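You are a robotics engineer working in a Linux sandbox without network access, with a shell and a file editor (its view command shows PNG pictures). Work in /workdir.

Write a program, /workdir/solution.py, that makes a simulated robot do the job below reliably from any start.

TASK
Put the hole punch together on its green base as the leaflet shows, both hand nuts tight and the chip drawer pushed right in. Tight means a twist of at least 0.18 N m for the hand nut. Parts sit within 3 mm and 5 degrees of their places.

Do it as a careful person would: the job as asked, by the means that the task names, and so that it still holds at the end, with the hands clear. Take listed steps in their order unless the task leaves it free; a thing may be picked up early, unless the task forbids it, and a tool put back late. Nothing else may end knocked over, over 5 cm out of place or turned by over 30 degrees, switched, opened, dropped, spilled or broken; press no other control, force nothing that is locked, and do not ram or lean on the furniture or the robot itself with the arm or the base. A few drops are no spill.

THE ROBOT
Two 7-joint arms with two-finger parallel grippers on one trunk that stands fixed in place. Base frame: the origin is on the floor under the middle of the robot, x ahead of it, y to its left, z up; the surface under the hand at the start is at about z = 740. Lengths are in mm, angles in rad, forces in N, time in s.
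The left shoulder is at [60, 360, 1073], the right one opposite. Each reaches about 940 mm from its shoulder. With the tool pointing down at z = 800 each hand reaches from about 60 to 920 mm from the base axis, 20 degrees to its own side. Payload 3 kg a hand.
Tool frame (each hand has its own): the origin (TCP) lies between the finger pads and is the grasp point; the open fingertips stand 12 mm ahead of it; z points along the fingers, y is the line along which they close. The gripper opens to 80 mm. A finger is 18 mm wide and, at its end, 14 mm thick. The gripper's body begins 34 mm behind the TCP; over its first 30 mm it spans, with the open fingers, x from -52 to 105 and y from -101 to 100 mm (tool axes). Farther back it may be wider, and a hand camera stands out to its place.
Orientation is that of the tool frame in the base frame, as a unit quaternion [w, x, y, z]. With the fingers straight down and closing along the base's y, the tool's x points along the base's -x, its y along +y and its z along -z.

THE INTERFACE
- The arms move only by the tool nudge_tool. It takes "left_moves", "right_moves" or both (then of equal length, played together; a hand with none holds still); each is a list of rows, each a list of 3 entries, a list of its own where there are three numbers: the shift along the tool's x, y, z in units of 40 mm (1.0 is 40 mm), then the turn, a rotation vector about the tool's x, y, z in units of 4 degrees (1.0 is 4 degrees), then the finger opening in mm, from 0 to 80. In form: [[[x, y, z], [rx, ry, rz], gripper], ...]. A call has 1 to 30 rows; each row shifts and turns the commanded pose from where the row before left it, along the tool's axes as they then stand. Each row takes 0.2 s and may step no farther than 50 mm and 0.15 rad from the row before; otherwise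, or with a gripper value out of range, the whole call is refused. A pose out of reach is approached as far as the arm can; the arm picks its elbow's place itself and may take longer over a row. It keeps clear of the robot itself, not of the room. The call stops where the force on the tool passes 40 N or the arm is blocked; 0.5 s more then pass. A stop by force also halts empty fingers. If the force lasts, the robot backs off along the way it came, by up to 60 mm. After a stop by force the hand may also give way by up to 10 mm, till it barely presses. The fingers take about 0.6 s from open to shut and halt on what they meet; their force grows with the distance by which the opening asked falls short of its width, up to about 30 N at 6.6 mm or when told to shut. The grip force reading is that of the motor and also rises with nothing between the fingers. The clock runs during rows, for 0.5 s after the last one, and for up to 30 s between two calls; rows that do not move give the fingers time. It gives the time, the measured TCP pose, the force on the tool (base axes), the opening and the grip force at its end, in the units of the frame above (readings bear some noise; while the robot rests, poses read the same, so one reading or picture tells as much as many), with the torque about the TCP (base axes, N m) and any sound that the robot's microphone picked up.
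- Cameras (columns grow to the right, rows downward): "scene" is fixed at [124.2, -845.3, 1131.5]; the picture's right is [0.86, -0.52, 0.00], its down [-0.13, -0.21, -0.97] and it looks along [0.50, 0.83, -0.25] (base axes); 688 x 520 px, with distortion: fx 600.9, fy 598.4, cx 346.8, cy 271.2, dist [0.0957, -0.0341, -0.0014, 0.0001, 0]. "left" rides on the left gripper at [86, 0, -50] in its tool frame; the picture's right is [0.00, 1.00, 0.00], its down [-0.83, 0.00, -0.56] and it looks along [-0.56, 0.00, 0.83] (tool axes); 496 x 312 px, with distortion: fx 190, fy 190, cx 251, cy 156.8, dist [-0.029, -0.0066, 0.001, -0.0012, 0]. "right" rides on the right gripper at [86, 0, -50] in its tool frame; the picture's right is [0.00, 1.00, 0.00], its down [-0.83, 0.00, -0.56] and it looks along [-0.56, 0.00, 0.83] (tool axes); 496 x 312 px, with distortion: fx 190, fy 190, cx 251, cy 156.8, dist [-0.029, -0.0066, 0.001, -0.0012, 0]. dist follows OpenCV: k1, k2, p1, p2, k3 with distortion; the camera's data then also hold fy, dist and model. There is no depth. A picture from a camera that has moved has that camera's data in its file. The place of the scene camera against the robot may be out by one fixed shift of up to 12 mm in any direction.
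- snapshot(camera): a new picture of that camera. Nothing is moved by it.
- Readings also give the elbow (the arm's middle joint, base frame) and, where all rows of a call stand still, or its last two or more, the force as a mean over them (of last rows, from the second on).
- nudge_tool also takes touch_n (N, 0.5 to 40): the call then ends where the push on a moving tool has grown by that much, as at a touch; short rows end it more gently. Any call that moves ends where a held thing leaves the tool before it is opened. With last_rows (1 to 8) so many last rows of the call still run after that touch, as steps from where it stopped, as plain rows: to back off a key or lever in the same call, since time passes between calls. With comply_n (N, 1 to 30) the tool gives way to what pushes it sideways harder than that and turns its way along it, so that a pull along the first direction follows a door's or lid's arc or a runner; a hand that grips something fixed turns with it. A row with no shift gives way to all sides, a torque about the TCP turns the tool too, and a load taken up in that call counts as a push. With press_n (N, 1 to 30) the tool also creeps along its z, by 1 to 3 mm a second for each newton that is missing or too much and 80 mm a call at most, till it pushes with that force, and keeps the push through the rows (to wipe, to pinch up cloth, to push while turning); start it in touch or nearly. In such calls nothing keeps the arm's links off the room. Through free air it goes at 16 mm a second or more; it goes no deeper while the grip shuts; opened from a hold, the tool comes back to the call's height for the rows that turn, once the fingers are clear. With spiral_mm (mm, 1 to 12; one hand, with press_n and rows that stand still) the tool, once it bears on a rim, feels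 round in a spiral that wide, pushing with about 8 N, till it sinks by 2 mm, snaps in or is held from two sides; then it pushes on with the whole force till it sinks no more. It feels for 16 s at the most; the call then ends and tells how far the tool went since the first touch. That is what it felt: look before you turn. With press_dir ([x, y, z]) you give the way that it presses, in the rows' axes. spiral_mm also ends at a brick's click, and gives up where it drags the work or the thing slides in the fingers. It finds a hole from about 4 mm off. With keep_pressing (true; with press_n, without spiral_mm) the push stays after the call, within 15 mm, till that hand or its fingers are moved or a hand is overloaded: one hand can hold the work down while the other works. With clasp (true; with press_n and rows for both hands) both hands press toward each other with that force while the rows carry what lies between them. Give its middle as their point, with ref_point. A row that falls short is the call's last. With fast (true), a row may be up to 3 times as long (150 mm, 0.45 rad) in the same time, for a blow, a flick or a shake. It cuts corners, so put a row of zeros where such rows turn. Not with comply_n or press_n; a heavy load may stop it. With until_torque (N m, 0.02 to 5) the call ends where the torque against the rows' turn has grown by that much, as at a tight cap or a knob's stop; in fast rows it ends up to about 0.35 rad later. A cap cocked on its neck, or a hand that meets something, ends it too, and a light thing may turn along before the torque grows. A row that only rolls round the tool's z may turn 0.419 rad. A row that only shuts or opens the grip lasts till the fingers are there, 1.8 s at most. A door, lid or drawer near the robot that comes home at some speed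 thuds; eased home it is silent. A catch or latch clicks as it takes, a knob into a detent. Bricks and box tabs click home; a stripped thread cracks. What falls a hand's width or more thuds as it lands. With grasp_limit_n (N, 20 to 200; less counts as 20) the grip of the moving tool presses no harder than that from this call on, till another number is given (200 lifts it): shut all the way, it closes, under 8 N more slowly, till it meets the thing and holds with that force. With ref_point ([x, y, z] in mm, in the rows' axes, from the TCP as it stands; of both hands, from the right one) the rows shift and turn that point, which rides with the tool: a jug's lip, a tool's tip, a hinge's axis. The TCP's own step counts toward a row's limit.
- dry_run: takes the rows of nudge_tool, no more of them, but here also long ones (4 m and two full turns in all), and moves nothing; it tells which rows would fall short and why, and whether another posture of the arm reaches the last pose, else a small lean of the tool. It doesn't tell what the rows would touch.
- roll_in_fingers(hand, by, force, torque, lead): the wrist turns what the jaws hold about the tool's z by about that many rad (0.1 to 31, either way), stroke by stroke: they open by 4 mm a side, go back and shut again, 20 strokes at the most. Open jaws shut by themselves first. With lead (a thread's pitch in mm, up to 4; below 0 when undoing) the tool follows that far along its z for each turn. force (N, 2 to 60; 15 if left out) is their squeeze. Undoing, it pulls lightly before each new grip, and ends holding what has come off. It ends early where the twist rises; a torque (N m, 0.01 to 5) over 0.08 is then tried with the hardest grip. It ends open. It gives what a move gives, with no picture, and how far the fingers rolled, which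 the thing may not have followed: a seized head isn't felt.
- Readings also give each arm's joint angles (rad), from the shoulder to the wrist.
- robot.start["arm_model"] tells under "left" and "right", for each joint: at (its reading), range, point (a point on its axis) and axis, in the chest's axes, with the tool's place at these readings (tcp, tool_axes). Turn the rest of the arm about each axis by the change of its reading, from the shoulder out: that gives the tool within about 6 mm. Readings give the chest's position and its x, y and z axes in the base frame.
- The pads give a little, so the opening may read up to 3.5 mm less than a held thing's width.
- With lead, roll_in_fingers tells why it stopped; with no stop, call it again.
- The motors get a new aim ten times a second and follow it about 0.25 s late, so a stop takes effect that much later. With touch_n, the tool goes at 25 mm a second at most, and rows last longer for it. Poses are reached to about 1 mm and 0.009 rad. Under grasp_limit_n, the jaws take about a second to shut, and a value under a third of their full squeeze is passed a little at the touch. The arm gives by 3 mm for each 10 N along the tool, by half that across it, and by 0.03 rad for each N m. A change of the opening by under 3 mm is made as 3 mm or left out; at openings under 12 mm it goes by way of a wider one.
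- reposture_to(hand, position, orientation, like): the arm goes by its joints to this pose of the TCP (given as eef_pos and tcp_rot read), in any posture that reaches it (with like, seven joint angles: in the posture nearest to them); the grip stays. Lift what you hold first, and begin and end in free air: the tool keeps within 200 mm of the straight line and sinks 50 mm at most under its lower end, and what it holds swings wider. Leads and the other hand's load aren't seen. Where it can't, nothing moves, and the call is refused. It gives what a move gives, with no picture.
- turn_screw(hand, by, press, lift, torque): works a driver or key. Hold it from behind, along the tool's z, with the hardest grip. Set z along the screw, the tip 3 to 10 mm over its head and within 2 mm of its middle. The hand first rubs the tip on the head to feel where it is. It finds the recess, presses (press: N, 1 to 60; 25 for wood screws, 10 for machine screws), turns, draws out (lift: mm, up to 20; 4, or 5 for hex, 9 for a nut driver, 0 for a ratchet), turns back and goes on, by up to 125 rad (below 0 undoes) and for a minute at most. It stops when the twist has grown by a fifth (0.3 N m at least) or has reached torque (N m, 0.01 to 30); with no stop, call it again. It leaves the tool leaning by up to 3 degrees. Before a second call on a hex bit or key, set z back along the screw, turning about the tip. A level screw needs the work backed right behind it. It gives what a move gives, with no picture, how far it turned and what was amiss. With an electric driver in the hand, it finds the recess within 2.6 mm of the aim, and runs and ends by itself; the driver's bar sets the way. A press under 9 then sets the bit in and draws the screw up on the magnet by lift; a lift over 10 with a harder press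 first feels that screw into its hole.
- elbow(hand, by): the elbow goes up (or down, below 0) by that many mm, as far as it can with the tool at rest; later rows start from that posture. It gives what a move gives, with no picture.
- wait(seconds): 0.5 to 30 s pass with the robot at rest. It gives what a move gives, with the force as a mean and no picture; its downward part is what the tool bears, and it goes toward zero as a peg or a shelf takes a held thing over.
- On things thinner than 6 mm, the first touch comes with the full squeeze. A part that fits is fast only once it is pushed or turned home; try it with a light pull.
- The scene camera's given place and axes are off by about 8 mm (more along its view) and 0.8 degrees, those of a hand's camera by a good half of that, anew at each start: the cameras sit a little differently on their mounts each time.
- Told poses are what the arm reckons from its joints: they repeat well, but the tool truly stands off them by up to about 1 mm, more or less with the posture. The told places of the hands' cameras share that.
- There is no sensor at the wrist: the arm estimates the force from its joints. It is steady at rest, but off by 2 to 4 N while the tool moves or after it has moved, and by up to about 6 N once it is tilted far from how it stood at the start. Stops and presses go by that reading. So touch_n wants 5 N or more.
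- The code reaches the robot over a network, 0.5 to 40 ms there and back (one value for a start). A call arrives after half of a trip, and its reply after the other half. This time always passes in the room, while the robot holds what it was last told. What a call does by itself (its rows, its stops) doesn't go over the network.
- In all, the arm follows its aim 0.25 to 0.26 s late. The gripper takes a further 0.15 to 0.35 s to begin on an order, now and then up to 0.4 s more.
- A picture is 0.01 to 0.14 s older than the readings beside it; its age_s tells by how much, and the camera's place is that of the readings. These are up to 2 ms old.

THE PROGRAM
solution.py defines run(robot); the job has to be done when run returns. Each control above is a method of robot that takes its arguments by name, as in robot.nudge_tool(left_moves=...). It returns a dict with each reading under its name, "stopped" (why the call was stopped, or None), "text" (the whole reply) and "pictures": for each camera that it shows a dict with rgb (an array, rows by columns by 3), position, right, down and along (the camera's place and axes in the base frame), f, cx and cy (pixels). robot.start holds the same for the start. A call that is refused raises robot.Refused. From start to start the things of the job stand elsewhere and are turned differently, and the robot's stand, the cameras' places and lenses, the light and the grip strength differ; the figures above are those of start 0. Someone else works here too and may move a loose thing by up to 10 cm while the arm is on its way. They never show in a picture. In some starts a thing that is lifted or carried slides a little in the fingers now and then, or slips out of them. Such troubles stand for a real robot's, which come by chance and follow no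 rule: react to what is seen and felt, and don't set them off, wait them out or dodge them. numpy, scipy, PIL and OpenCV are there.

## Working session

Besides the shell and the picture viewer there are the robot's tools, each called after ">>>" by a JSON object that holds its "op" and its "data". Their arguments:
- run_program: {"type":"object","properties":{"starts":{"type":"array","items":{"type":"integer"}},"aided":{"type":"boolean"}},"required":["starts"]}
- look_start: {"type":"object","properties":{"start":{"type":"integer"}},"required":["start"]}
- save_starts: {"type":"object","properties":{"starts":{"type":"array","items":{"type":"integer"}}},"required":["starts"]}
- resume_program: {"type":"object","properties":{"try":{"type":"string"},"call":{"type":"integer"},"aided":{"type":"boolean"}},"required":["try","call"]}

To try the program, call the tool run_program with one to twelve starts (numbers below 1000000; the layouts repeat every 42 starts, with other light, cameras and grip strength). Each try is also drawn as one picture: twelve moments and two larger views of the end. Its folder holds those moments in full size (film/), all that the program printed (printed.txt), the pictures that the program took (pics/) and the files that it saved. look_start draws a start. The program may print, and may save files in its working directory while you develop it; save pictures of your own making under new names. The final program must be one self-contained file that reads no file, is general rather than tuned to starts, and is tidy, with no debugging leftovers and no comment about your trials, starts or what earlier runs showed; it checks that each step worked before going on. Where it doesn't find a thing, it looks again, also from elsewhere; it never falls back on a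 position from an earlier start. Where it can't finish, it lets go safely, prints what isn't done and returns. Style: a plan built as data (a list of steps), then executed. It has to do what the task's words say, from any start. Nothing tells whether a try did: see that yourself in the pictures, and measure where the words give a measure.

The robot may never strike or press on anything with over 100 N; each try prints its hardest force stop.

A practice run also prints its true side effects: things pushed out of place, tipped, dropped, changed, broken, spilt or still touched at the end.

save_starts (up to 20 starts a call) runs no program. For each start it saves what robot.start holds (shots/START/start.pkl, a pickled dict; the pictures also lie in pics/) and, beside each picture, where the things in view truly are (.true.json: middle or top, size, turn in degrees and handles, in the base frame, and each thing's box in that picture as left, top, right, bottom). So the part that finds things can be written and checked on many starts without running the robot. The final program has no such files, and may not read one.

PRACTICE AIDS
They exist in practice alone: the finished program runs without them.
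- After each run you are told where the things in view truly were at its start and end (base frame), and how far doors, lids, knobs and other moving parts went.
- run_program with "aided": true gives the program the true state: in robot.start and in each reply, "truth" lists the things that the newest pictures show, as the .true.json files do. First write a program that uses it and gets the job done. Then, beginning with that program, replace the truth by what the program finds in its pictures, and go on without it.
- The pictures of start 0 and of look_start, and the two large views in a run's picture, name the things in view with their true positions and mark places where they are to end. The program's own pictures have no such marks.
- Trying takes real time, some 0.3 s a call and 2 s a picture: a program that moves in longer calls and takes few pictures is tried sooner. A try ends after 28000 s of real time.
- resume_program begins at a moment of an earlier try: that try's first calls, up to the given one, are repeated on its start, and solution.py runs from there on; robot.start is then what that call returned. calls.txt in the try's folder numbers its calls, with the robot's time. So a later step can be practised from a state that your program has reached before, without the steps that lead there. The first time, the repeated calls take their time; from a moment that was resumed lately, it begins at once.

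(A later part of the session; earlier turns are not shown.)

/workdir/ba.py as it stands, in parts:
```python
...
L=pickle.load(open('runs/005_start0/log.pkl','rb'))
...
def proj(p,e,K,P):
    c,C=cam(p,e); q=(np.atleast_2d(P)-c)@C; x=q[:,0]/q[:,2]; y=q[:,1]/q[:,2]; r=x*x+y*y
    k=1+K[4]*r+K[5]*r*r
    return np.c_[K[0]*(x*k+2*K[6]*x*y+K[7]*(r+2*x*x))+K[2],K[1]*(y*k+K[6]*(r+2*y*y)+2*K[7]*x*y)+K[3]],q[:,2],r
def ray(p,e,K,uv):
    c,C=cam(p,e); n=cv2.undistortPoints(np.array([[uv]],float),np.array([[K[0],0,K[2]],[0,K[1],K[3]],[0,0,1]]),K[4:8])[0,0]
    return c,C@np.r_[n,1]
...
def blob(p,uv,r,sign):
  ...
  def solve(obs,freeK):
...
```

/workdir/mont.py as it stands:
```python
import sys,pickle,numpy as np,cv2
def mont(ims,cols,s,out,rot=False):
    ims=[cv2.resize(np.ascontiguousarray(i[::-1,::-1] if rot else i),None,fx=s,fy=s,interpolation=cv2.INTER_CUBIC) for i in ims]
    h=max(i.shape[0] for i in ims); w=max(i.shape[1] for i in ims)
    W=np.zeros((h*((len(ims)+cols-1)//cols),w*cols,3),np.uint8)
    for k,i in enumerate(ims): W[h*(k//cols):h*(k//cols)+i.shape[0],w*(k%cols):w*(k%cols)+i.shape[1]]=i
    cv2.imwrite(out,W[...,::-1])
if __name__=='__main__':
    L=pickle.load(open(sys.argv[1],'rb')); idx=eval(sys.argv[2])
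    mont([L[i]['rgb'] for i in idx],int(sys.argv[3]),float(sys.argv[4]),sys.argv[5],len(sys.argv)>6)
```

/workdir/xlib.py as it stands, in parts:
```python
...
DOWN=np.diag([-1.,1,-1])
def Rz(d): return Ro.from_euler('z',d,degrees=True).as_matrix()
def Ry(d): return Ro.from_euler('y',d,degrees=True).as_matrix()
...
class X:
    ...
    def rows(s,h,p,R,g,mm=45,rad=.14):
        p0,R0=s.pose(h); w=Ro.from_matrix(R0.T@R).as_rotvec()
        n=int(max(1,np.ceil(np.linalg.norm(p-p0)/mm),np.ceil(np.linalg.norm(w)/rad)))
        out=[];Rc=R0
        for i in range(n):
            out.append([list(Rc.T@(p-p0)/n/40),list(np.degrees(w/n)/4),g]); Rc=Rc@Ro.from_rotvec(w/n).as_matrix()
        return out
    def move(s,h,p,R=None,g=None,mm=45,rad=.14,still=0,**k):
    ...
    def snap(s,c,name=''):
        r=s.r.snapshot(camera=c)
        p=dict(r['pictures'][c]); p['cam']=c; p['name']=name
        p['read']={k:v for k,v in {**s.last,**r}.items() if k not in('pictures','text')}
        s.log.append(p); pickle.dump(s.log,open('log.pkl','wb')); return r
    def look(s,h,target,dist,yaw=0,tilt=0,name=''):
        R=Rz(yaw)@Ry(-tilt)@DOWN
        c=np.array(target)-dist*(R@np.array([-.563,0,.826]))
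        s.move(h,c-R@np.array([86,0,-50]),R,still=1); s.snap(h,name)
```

```bash
cd /workdir; cat > ba2.py <<'E'
from ba import *
E,K,P=pickle.load(open('ba0.pkl','rb'))
o=[(22,j,np.array(u)/1.35) for j,u in ((0,(74,207)),(1,(113,207)),(2,(154,207)),(3,(196,207)),(5,(263,170)),(12,(333,144)),(15,(327,266)))]
s=least_squares(lambda e:np.r_[(proj(L[22],e,K,P[[a[1] for a in o]])[0]-[a[2] for a in o]).ravel(),e[:3]*.1,e[3:]*100],np.zeros(6)); e=s.x
for it in range(3):
    obs=[]
    for i in (22,23,24,25):
        uv,z,rr=proj(L[i],e,K,P[:16])
        for j in (0,1,2,3,4,5,6,12,13,14,15):
            b=blob(L[i],uv[j],3.3*190/z[j],1 if 4<=j<8 else -1)
            if b is not None and np.linalg.norm(b-uv[j])<5: obs.append((i,j,b))
    s=least_squares(lambda e:np.concatenate([proj(L[i],e,K,P[j])[0][0]-b for i,j,b in obs]),e,loss='soft_l1',f_scale=.3); e=s.x
    print(len(obs),e*[1,1,1,57.3,57.3,57.3],s.fun.std())
E['left']=e; pickle.dump((E,K,P),open('ba1.pkl','wb'))
E
python3 ba2.py
cat > orth.py <<'E'
from ba import *
E,K,P=pickle.load(open('ba1.pkl','rb'))
def orth(i,c,yaw,w,h,s=5,grid=10,R=None):
    u,v=np.meshgrid(np.arange(-w*s/2,w*s/2)/s,-np.arange(-h*s/2,h*s/2)/s)
    R=Rz(yaw) if R is None else R
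    Q=np.array(c)+np.c_[u.ravel(),v.ravel(),0*u.ravel()]@R.T
    uv=proj(L[i],E[L[i]['cam']],K,Q)[0].astype(np.float32).reshape(*u.shape,2)
    im=cv2.remap(L[i]['rgb'],uv[...,0],uv[...,1],cv2.INTER_CUBIC)
    im=(255*(im/255.)**.7).astype(np.uint8)
    H,W=u.shape
    for a in range(-300,301,grid):
        for b in range(-300,301,grid):
            cv2.circle(im,(int(W/2+a*s),int(H/2-b*s)),2 if a%50==0 and b%50==0 else 1,(0,255,255) if a and b else (255,0,255),-1)
    return im
def stack(ims,out):
    w=max(i.shape[1] for i in ims); cv2.imwrite(out,np.vstack([np.pad(i,((0,4),(0,w-i.shape[1]),(0,0))) for i in ims])[...,::-1])
def tri(*o):
    A=np.zeros((3,3));b=np.zeros(3)
    for i,uv in o:
        c,d=ray(L[i],E[L[i]['cam']],K,uv); d/=np.linalg.norm(d); M=np.eye(3)-np.outer(d,d); A+=M;b+=M@c
    return np.linalg.solve(A,b)
E
python3 -c "
from orth import *
stack([orth(5,[680,99.6,767.3],-90,240,110,7),orth(22,[673.3,255,753.2],-4,240,60,7)],'v/a.png')
"
```

```text
26 [-1.74  3.53 -4.22 -0.38  0.09  0.21] 0.5154897615486947
26 [-1.74  3.53 -4.22 -0.38  0.09  0.21] 0.5155125802119107
26 [-1.74  3.53 -4.22 -0.38  0.09  0.21] 0.5155125190375206
```

View /workdir/v/a.png

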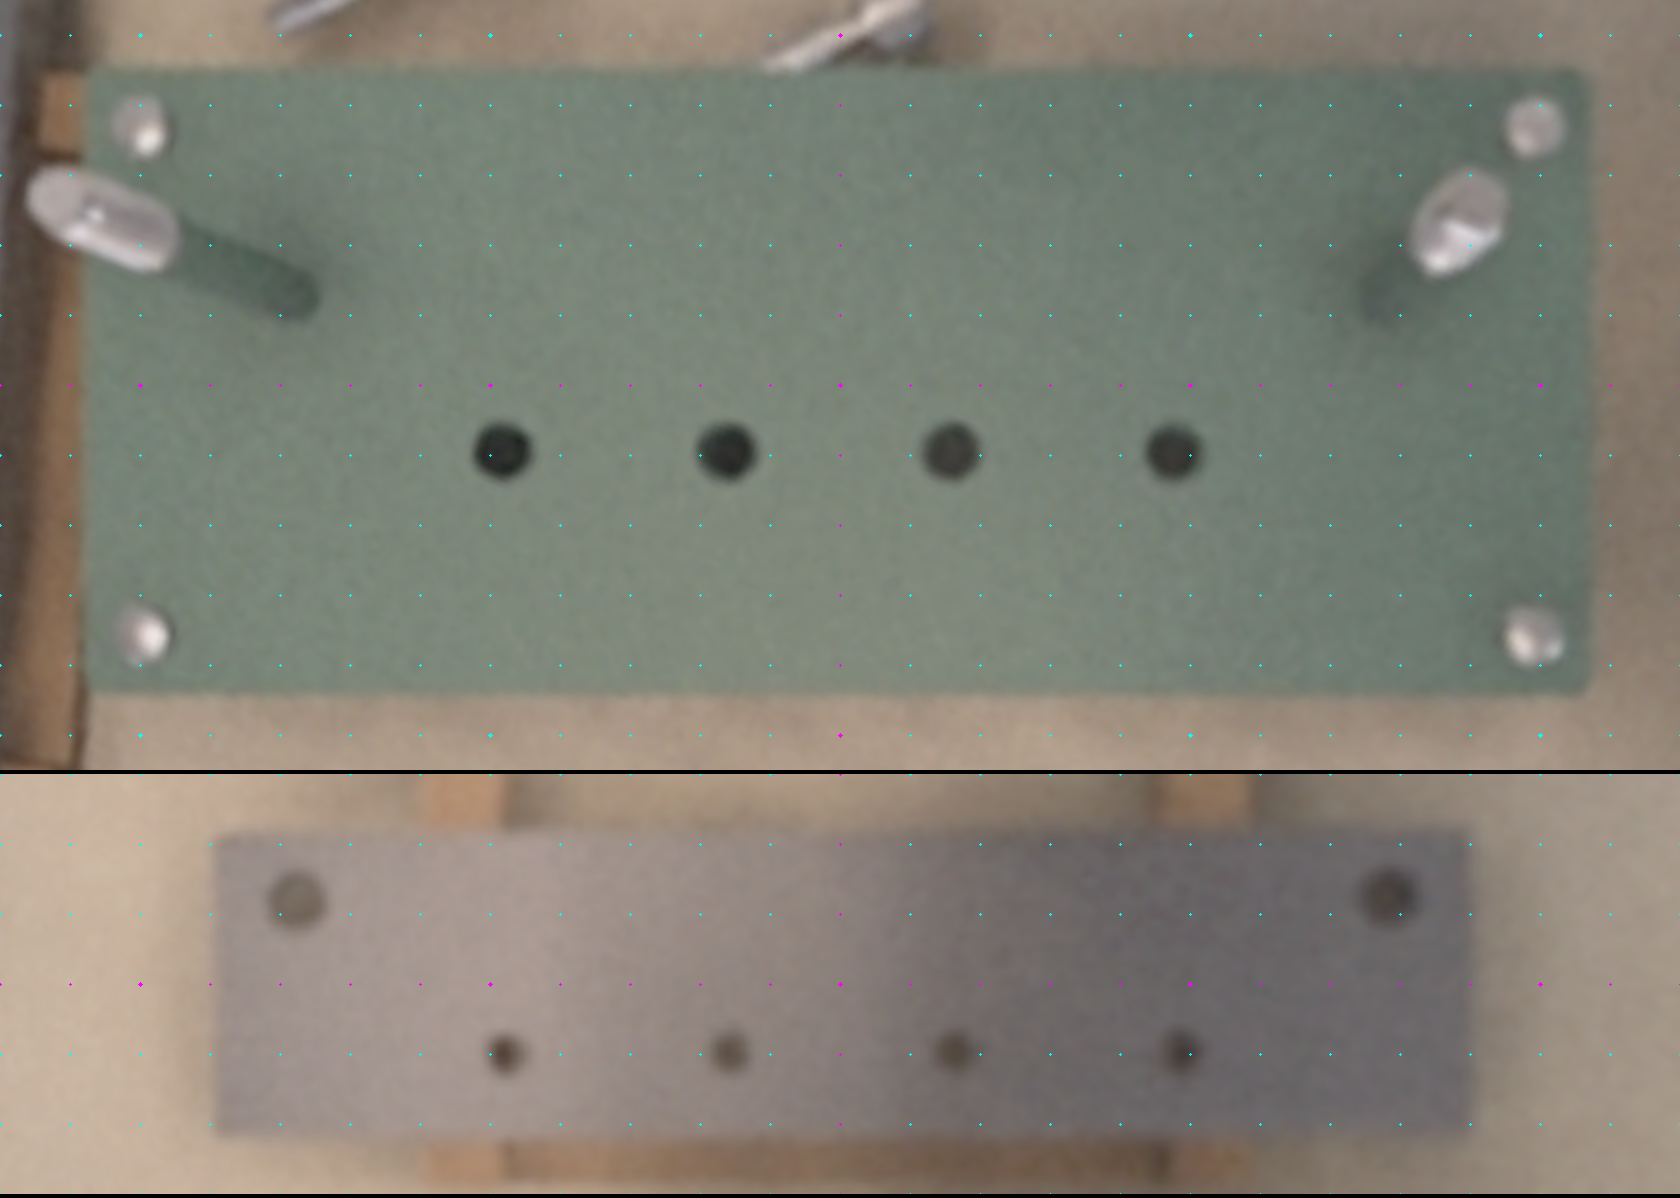

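```bash
cd /workdir; python3 -c "
from orth import *
Rg=Rz(42)@Ry(4)
a=np.hstack([orth(17,[541,89,753],10,140,80,5.5),orth(19,[541,89,753],10,140,80,5.5)])
b=np.hstack([orth(21,[799,-329,755],-6,140,110,5.5),orth(15,[680,-115,747],0,200,154,3.93)[:605]])
stack([a,b,orth(24,[654,386,765],42,220,70,7)],'v/a.png')
"
```

```text
(no output)
```

View /workdir/v/a.png

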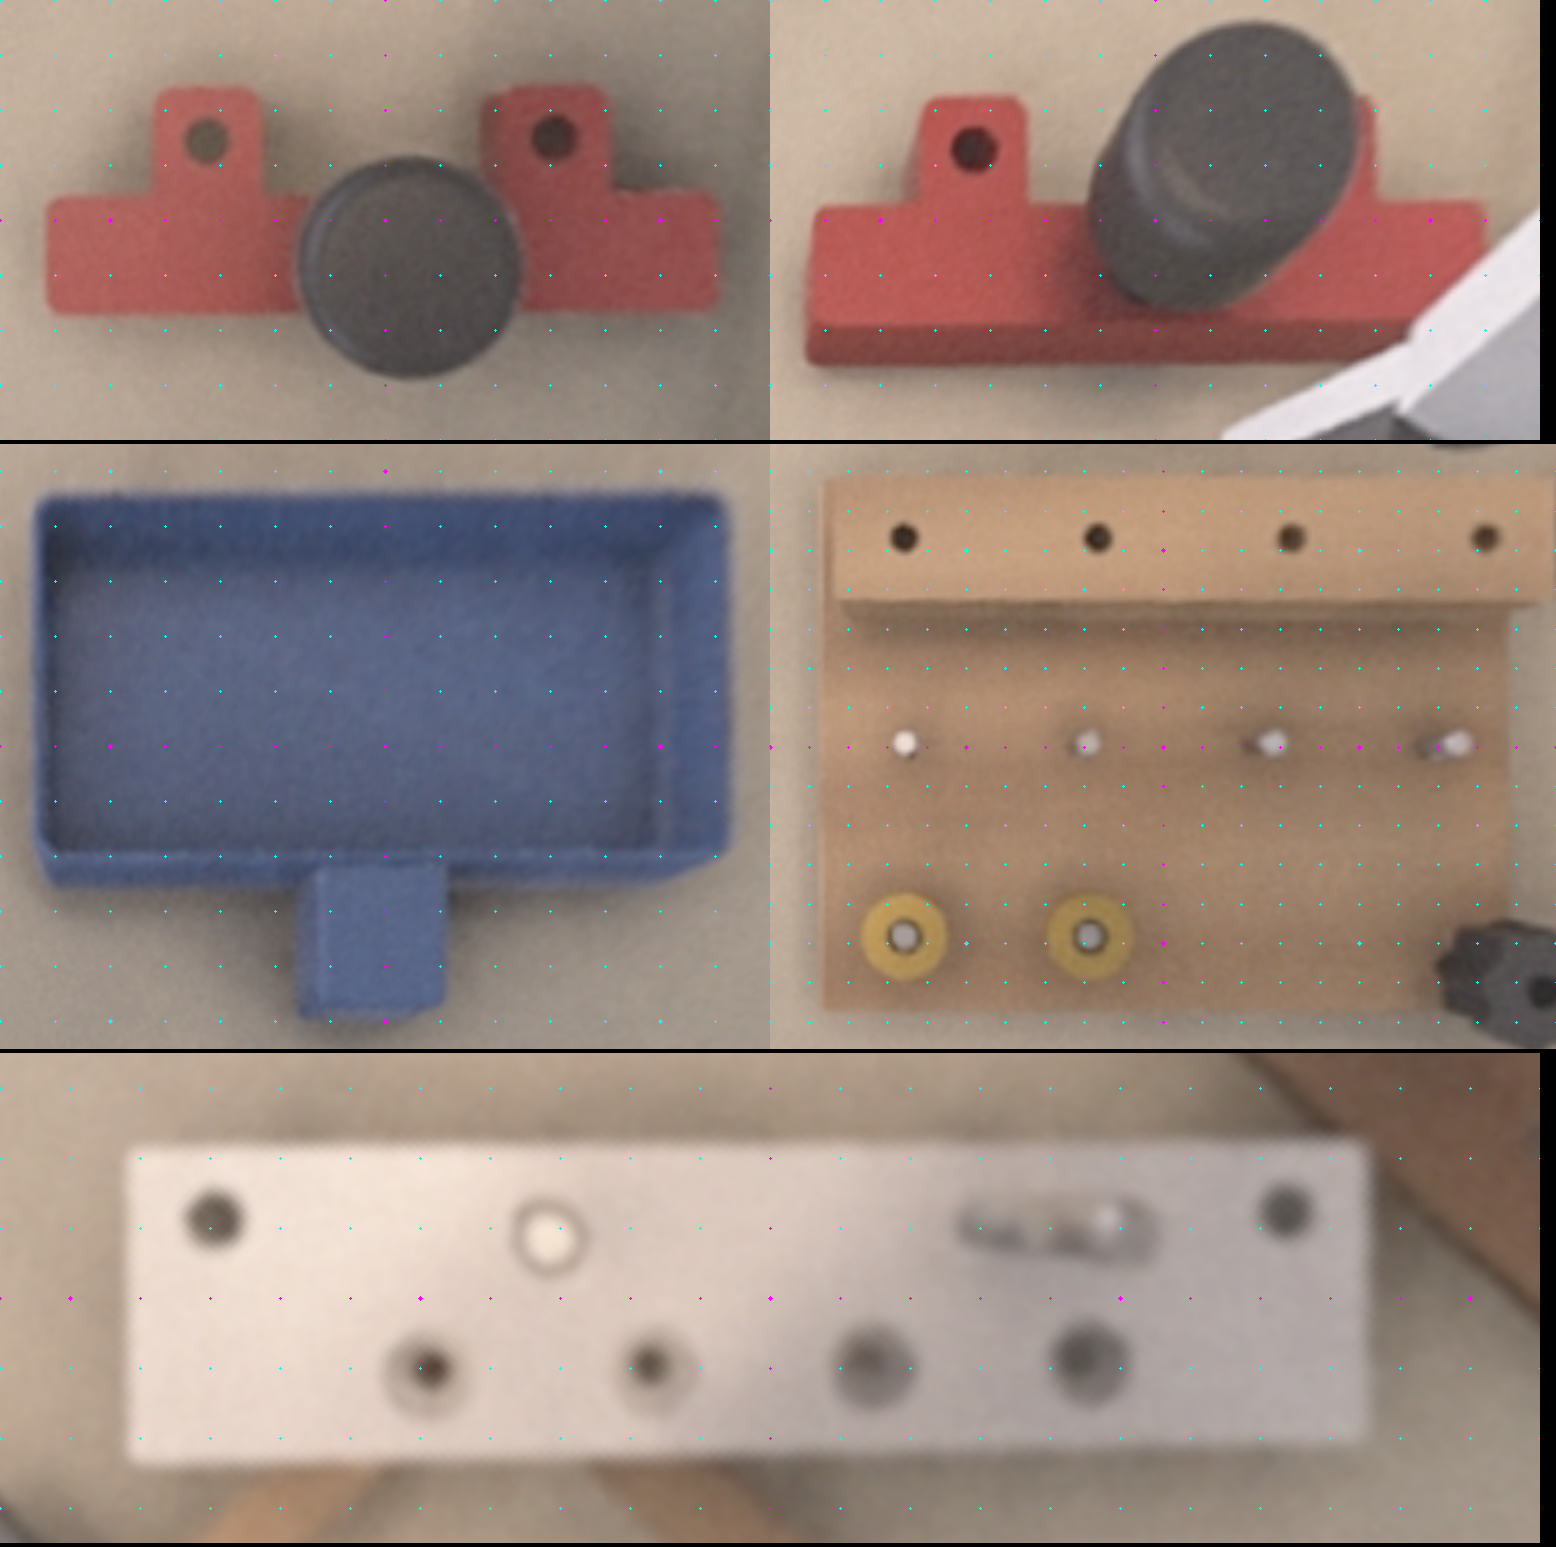

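```bash
cd /workdir; cat > e2.py <<'E'
def run(robot):
    x=X(robot)
    x.move('left',[520,120,950],DOWN,still=1)
    x.move('right',[520,-200,1000],Rz(90)@DOWN)
    x.look('right',[520,120,990],260,90,56,'hand')
    x.move('left',[520,120,950],DOWN,g=20,still=4); x.snap('right')
    x.move('left',[520,60,950],Rz(-90)@DOWN,still=1); x.look('right',[520,60,970],170,90,56,'hand')
    x.move('left',[520,60,950],Rz(-90)@DOWN,g=0,still=4); x.snap('right'); x.snap('left')
    x.move('left',[520,60,950],Rz(-90)@DOWN,g=14,still=4); x.snap('left')
    x.move('left',[500,350,1050],DOWN,g=80)
    x.move('right',[500,-150,950],DOWN)
    x.look('right',[692,22,800],150,0,30,'stud')
    x.look('right',[692,22,800],150,40,30,'stud')
    x.look('right',[640,100,760],170,0,20,'slot')
    x.move('right',[450,-100,900],DOWN)
    x.look('right',[510,-4,745],120,0,0,'pin')
    x.look('right',[437,-35,745],125,0,10,'pin')
    x.look('right',[544,-119,755],120,0,10,'spring')
    x.look('right',[614,-161,758],120,0,10,'spacer')
    x.look('right',[763,-173,760],130,0,0,'nut')
    x.move('right',[450,-100,900],DOWN)
    x.look('right',[541,89,765],165,90,35,'bar')
    x.move('right',[450,-200,950],DOWN)
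    x.look('left',[654,386,785],200,-48,30,'guide')
    x.look('left',[654,386,770],190,-48,-10,'guide')
    x.look('left',[654,386,770],190,42,-10,'guide')
    x.look('left',[680,100,770],200,0,-10,'base')
    x.look('left',[680,100,770],200,-70,-10,'base')
    x.move('left',[500,350,1050],DOWN,g=80)
    print(robot.dry_run(right_moves=x.rows('right',np.array([670,100,850.]),Ry(-84)@Rz(180)@DOWN,80,mm=100,rad=.5)))
    print(robot.dry_run(right_moves=x.rows('right',np.array([670,100,850.]),Ry(-54)@DOWN,80,mm=100,rad=.5))['text'])
E
cat xlib.py e2.py > solution.py
```

```text
(no output)
```

>>> {"op": "run_program", "data": {"starts": [0]}}

```text
start 0: the program ran to its end; ended at 59 s after 50 calls; force stops 0; side effects: none; picture: runs/006_start0/film.png
truly, at the start (base frame, mm): die plate middle [673.0, 255.0, 751.0], turned -4.0 degrees; guide block middle [654.0, 386.0, 781.0], turned 42.0 degrees; brass spacer middle [614.0, -161.0, 758.0], turned -90.0 degrees; brass spacer middle [658.0, -161.0, 758.0], turned -90.0 degrees; return spring middle [501.0, -85.0, 753.0], turned 124.0 degrees; punch pin middle [510.0, -4.0, 745.0], turned -114.0 degrees; return spring middle [801.0, -190.0, 753.0], turned 37.0 degrees; punch pin middle [752.0, 174.0, 745.0], turned 28.0 degrees; return spring middle [768.0, 191.0, 753.0], turned 27.0 degrees; punch pin middle [437.0, -35.0, 745.0], turned 93.0 degrees; return spring middle [544.0, -119.0, 753.0], turned 23.0 degrees; press bar middle [541.0, 89.0, 759.0], turned 10.0 degrees; chip drawer middle [799.0, -329.0, 748.0], turned -6.0 degrees; hand nut middle [763.0, -173.0, 756.0], turned -101.0 degrees; hand nut middle [801.0, -56.0, 748.0], turned -105.0 degrees; slat rest middle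 [676.0, 293.0, 744.0], turned -4.0 degrees
truly, at the end (base frame, mm): die plate middle [673.0, 255.0, 751.0], turned -4.0 degrees; guide block middle [654.0, 386.0, 781.0], turned 42.0 degrees; brass spacer middle [614.0, -161.0, 758.0], turned -90.0 degrees; brass spacer middle [658.0, -161.0, 758.0], turned -90.0 degrees; return spring middle [501.0, -85.0, 753.0], turned 124.0 degrees; punch pin middle [510.0, -4.0, 745.0], turned -114.0 degrees; return spring middle [801.0, -190.0, 753.0], turned 37.0 degrees; punch pin middle [752.0, 174.0, 745.0], turned 28.0 degrees; return spring middle [768.0, 191.0, 753.0], turned 27.0 degrees; punch pin middle [437.0, -35.0, 745.0], turned 93.0 degrees; return spring middle [544.0, -119.0, 753.0], turned 23.0 degrees; punch pin middle [736.0, 112.0, 745.0], turned 23.0 degrees; press bar middle [541.0, 89.0, 759.0], turned 10.0 degrees; chip drawer middle [799.0, -329.0, 748.0], turned -6.0 degrees; hand nut middle [763.0, -173.0, 756.0], turned -101.0 degrees; hand nut middle [801.0, -56.0, 748.0], turned -105.0 degrees
eal 1.4 None []
right to [ 500. -150.  950.] err [ 0.1 -0.6 -0.4] [-0.23  0.11 -0.34] F [2.8, 0.0, 1.1] w 80.0 t 22.1 real 1.7 None []
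right to [656.39  22.   864.77] err [-0.99  1.8   1.43] [ 0.55 -0.02  0.15] F [0.3, -1.9, -0.1] w 80.0 t 24.1 real 1.0 None []
right to [664.72  -0.89 864.77] err [ 0.28 -0.11  0.93] [-0.48 -0.29  0.06] F [0.8, -0.8, -0.3] w 80.0 t 25.8 real 0.8 None []
right to [599.95 100.   841.65] err [-0.85  0.4  -0.05] [0.34 0.3  0.06] F [1.1, -1.3, 0.1] w 80.0 t 27.7 real 0.9 None []
right to [ 450. -100.  900.] err [ 0.1  0.  -0.2] [ 0.   -0.34  0.  ] F [2.1, -0.6, 0.3] w 80.0 t 29.4 real 0.8 None []
right to [528.44  -4.   794.12] err [-0.54 -0.1  -0.42] [-0.11  0.11 -0.11] F [0.6, -1.2, -0.1] w 80.0 t 30.9 real 0.9 None []
right to [443.14 -35.   800.15] err [ 0.76 -0.3   0.55] [0.33 0.13 0.14] F [1.9, -0.4, 1.5] w 80.0 t 32.2 real 0.6 None []
right to [ 553.63 -119.    806.58] err [-0.13 -0.2   0.22] [-0.56  0.02 -0.16] F [1.2, -1.0, -0.4] w 80.0 t 33.9 real 0.8 None []
right to [ 623.63 -161.    809.58] err [ 0.47 -0.3   0.02] [ 0.25  0.24 -0.21] F [1.5, -0.2, -1.1] w 80.0 t 35.0 real 0.6 None []
right to [ 775.81 -173.    817.38] err [-0.71  0.9  -0.18] [0.   0.11 0.23] F [-0.1, -0.9, 0.7] w 80.0 t 36.6 real 0.7 None []
right to [ 450. -100.  900.] err [-0.2  0.  -1.5] [ 0.   -0.34  0.11] F [2.9, -0.8, 1.4] w 80.0 t 38.9 real 1.1 None []
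right to [541.    33.86 831.73] err [ 0.7  -0.26  0.57] [ 0.08  0.05 -0.15] F [1.2, -2.9, 0.3] w 80.0 t 42.0 real 1.4 None []
right to [ 450. -200.  950.] err [-0.4  0.7 -0.5] [-0.34 -0.23 -0.34] F [1.3, 0.5, -0.6] w 80.0 t 45.0 real 1.3 None []
left to [600.04 445.92 871.47] err [ 0.26 -0.12  0.13] [-0.13 -0.18 -0.18] F [-2.0, 1.0, -0.8] w 79.6 t 47.1 real 1.0 None []
left to [652.61 387.55 878.96] err [-0.11 -0.75 -0.36] [-0.19  0.26  0.04] F [-0.6, -1.3, 2.4] w 79.6 t 49.0 real 0.9 None []
left to [652.45 384.61 878.96] err [ 0.35  0.09 -0.36] [ 0.36  0.09 -0.03] F [-1.1, 1.1, 1.8] w 79.6 t 52.1 real 1.4 None []
left to [673.81 100.   888.07] err [ 0.09 -0.1   0.63] [ 0.15 -0.13  0.45] F [-0.6, 0.2, 1.0] w 79.6 t 54.4 real 1.0 None []
left to [677.88 105.82 888.07] err [-0.18  0.48  0.73] [-0.38  0.1  -0.36] F [-1.0, -0.7, -0.3] w 79.6 t 57.0 real 1.2 None []
left to [ 500.  350. 1050.] err [-0.1 -0.2 -1.1] [-0.11 -0.11  0.23] F [0.8, 0.1, 0.2] w 79.6 t 59.3 real 1.1 None []
{'stopped': None, 'text': 'every row is in reach', 'every row is in reach': '', 'pictures': {}}
every row is in reach
```

```bash
cd /workdir; cat > t.py <<'E'
import orth,ba,pickle,numpy as np,cv2
from orth import *
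L2=pickle.load(open('runs/006_start0/log.pkl','rb')); n=len(L); L.extend(L2)
print([(i+n,p['name'],p['cam']) for i,p in enumerate(L2)])
if __name__=='__main__':
  a=orth(n,[520,120,1010],0,240,170,4,R=np.array([[1,0,0],[0,0,1],[0,-1,0.]]).T)
  b=orth(n+2,[520,60,980],0,240,170,4,R=np.array([[1,0,0],[0,0,1],[0,-1,0.]]).T)
  f=lambda i:cv2.resize(L[i]['rgb'],(960,604),interpolation=cv2.INTER_CUBIC)
  stack([np.hstack([a,b]),np.hstack([f(n+4),f(n+5)])],'v/a.png')
E
python3 t.py;  python3 mont.py runs/006_start0/log.pkl '[6,7,8,9,10,11,12,13,14,15,16,17]' 3 1.35 v/b.png r
```

```text
[(30, 'hand', 'right'), (31, '', 'right'), (32, 'hand', 'right'), (33, '', 'right'), (34, '', 'left'), (35, '', 'left'), (36, 'stud', 'right'), (37, 'stud', 'right'), (38, 'slot', 'right'), (39, 'pin', 'right'), (40, 'pin', 'right'), (41, 'spring', 'right'), (42, 'spacer', 'right'), (43, 'nut', 'right'), (44, 'bar', 'right'), (45, 'guide', 'left'), (46, 'guide', 'left'), (47, 'guide', 'left'), (48, 'base', 'left'), (49, 'base', 'left')]
```

View /workdir/v/a.png

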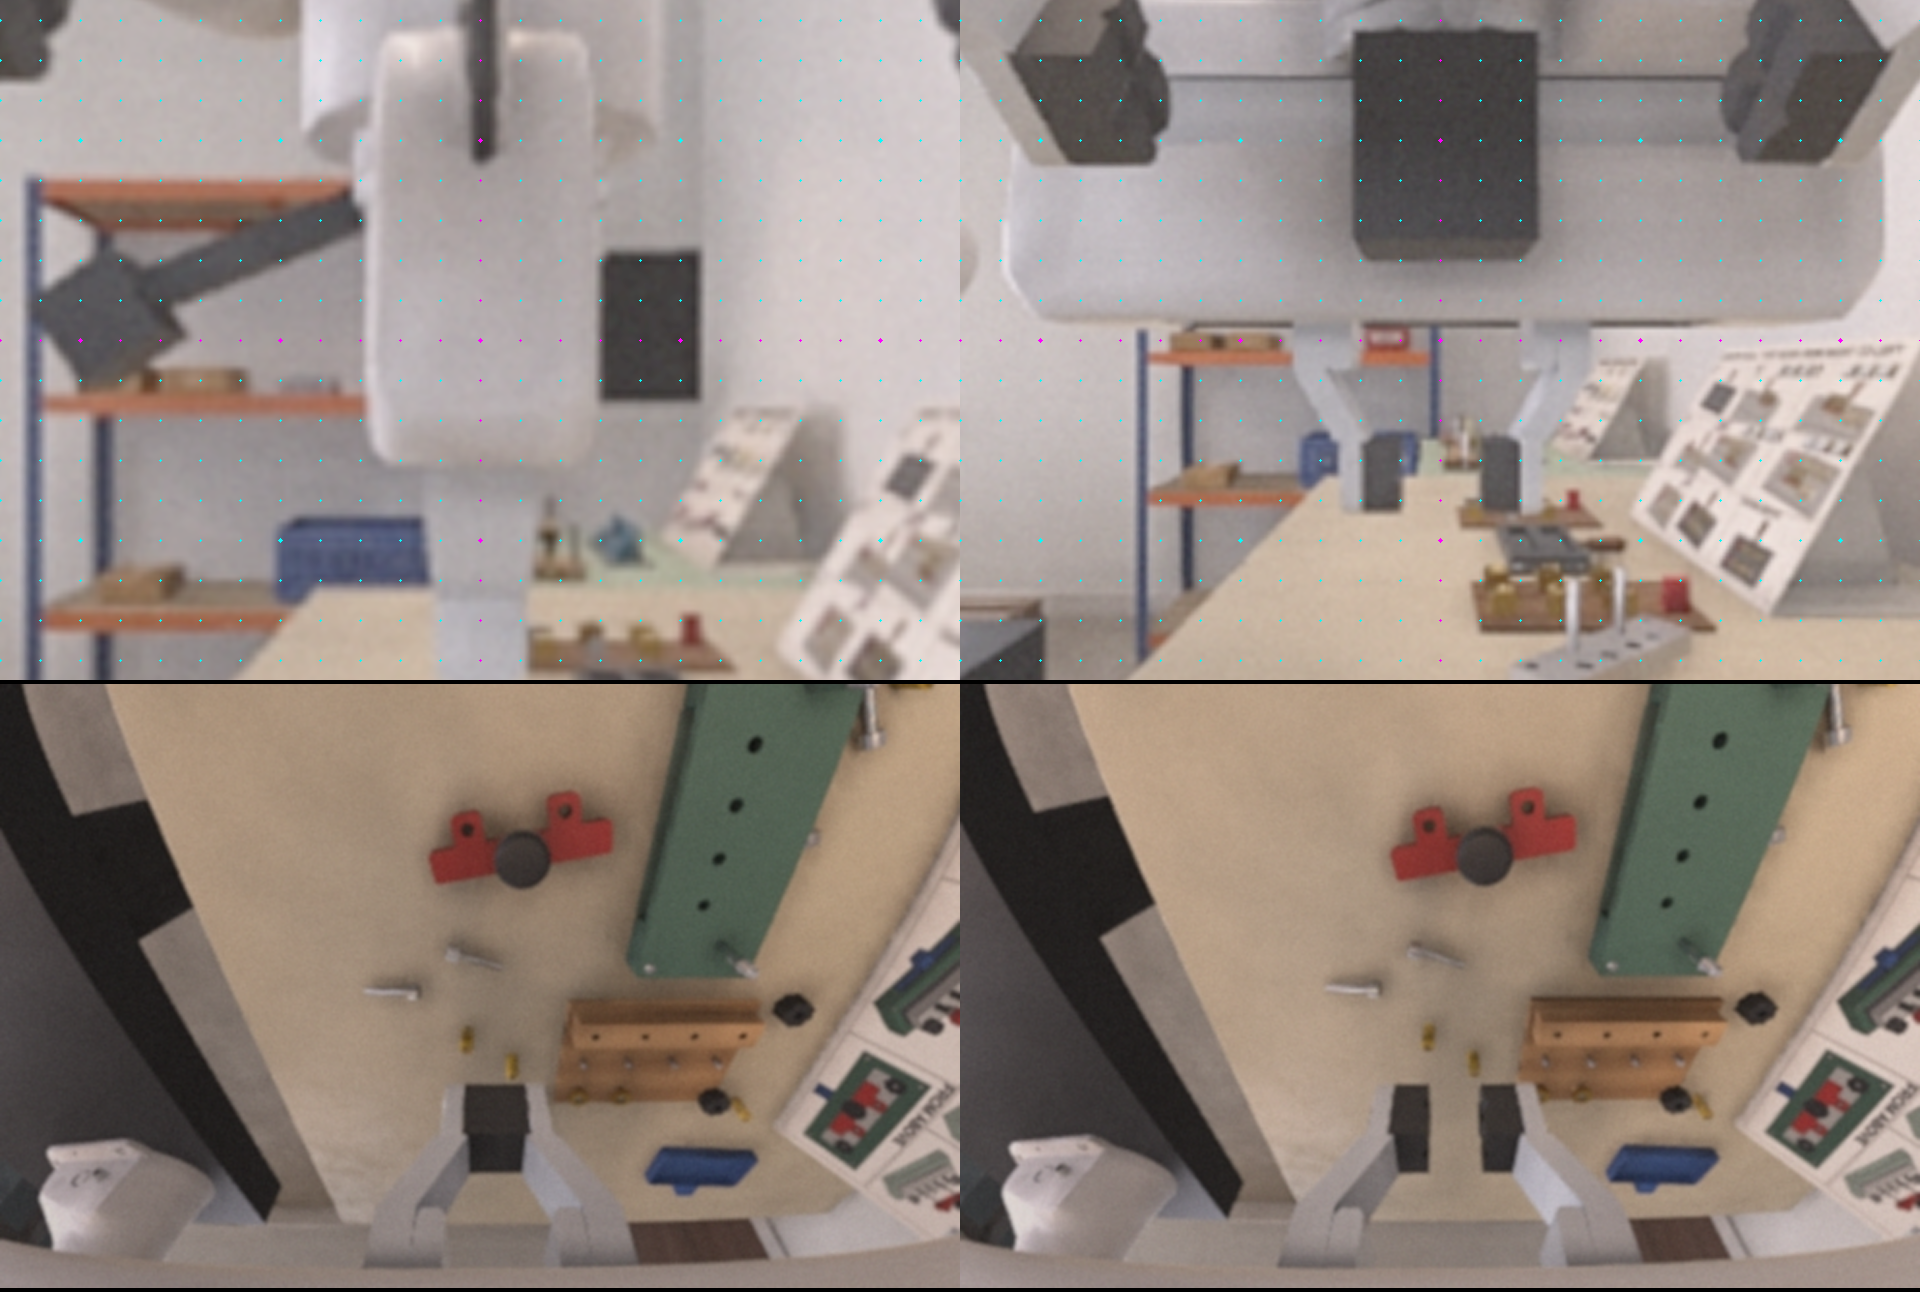

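View /workdir/v/b.png

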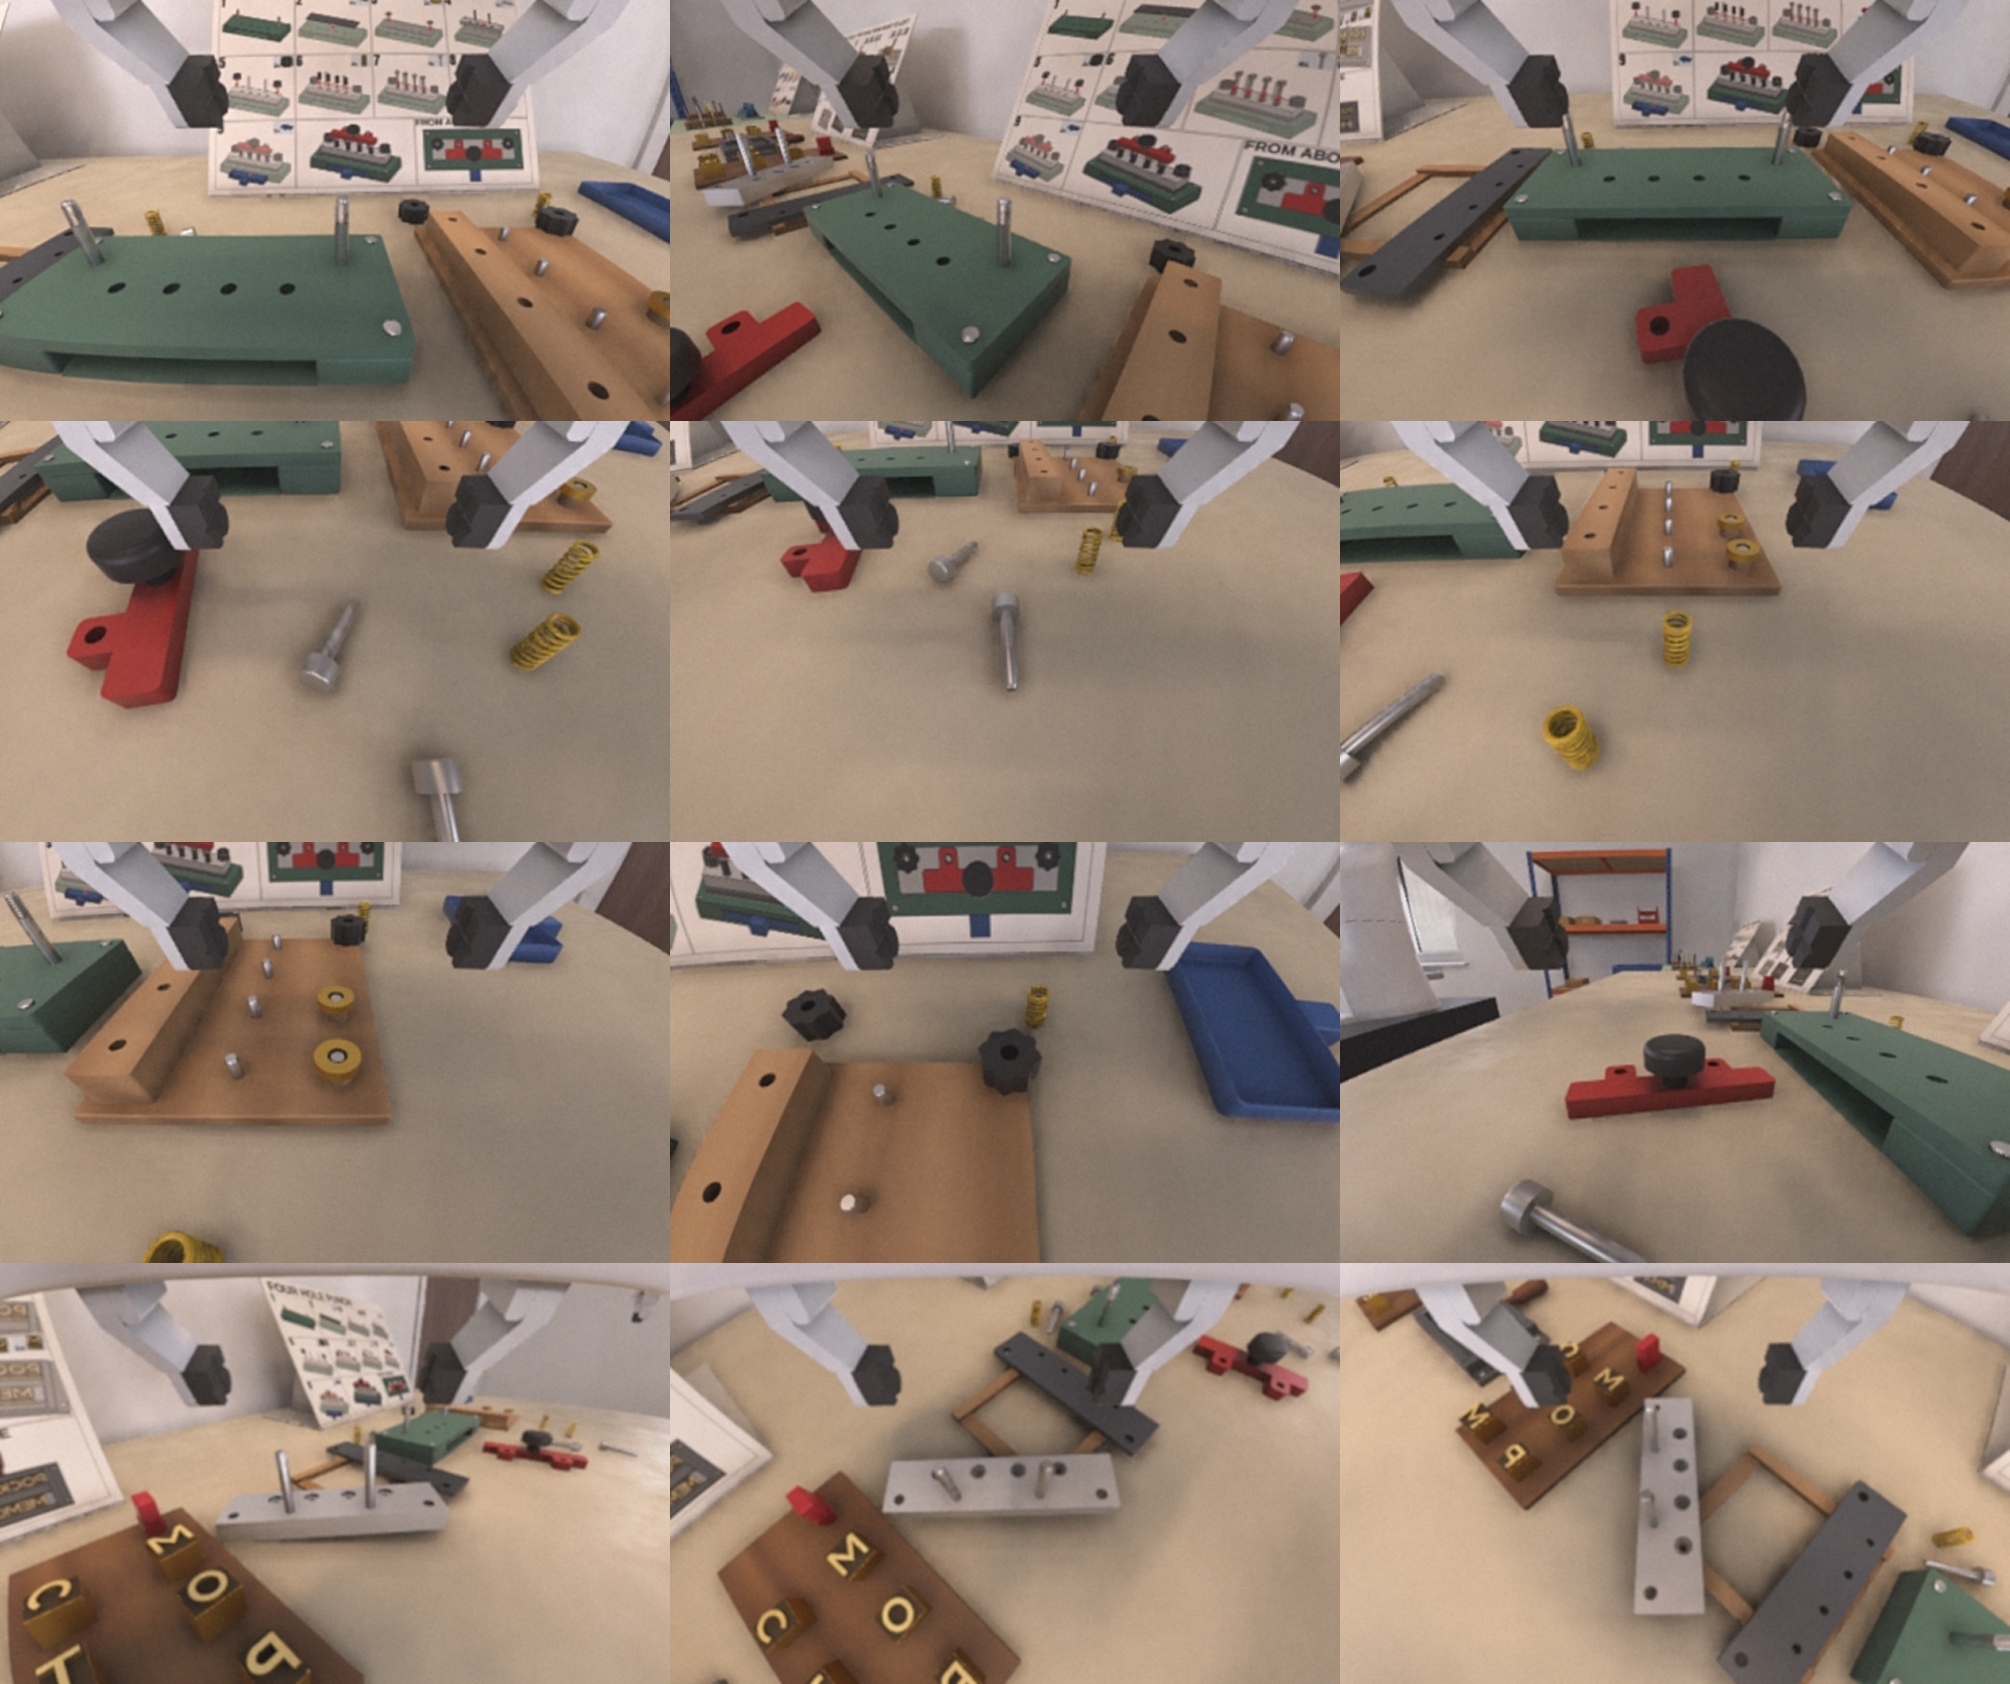

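```bash
cd /workdir; cat > t2.py <<'E'
from t import *
def V(yaw): return Rz(yaw)@np.array([[1,0,0],[0,0,1],[0,-1,0.]]).T
def g(im): return (255*(im/255.)**.75).astype(np.uint8)
a=g(orth(38,[635.4,99.6,759.3],0,230,50,7,R=V(-90)))
b=np.hstack([orth(37,[692,21.6,789.3],0,40,80,7,R=V(-50)),orth(36,[692,177.6,789.3],0,40,80,7,R=V(-60)),orth(44,[542.4,81.5,759.3],0,150,80,7,R=V(10))])
c=np.hstack([orth(39,[510.2,-4,744.3],-24,70,40,11),orth(41,[544,-119,759.3],0,30,40,11,R=V(-90)),orth(42,[614,-161,759.3],0,40,40,11,R=V(-90))])
stack([a,b,c],'v/a.png')
E
python3 t2.py >/dev/null
```

```text
(no output)
```

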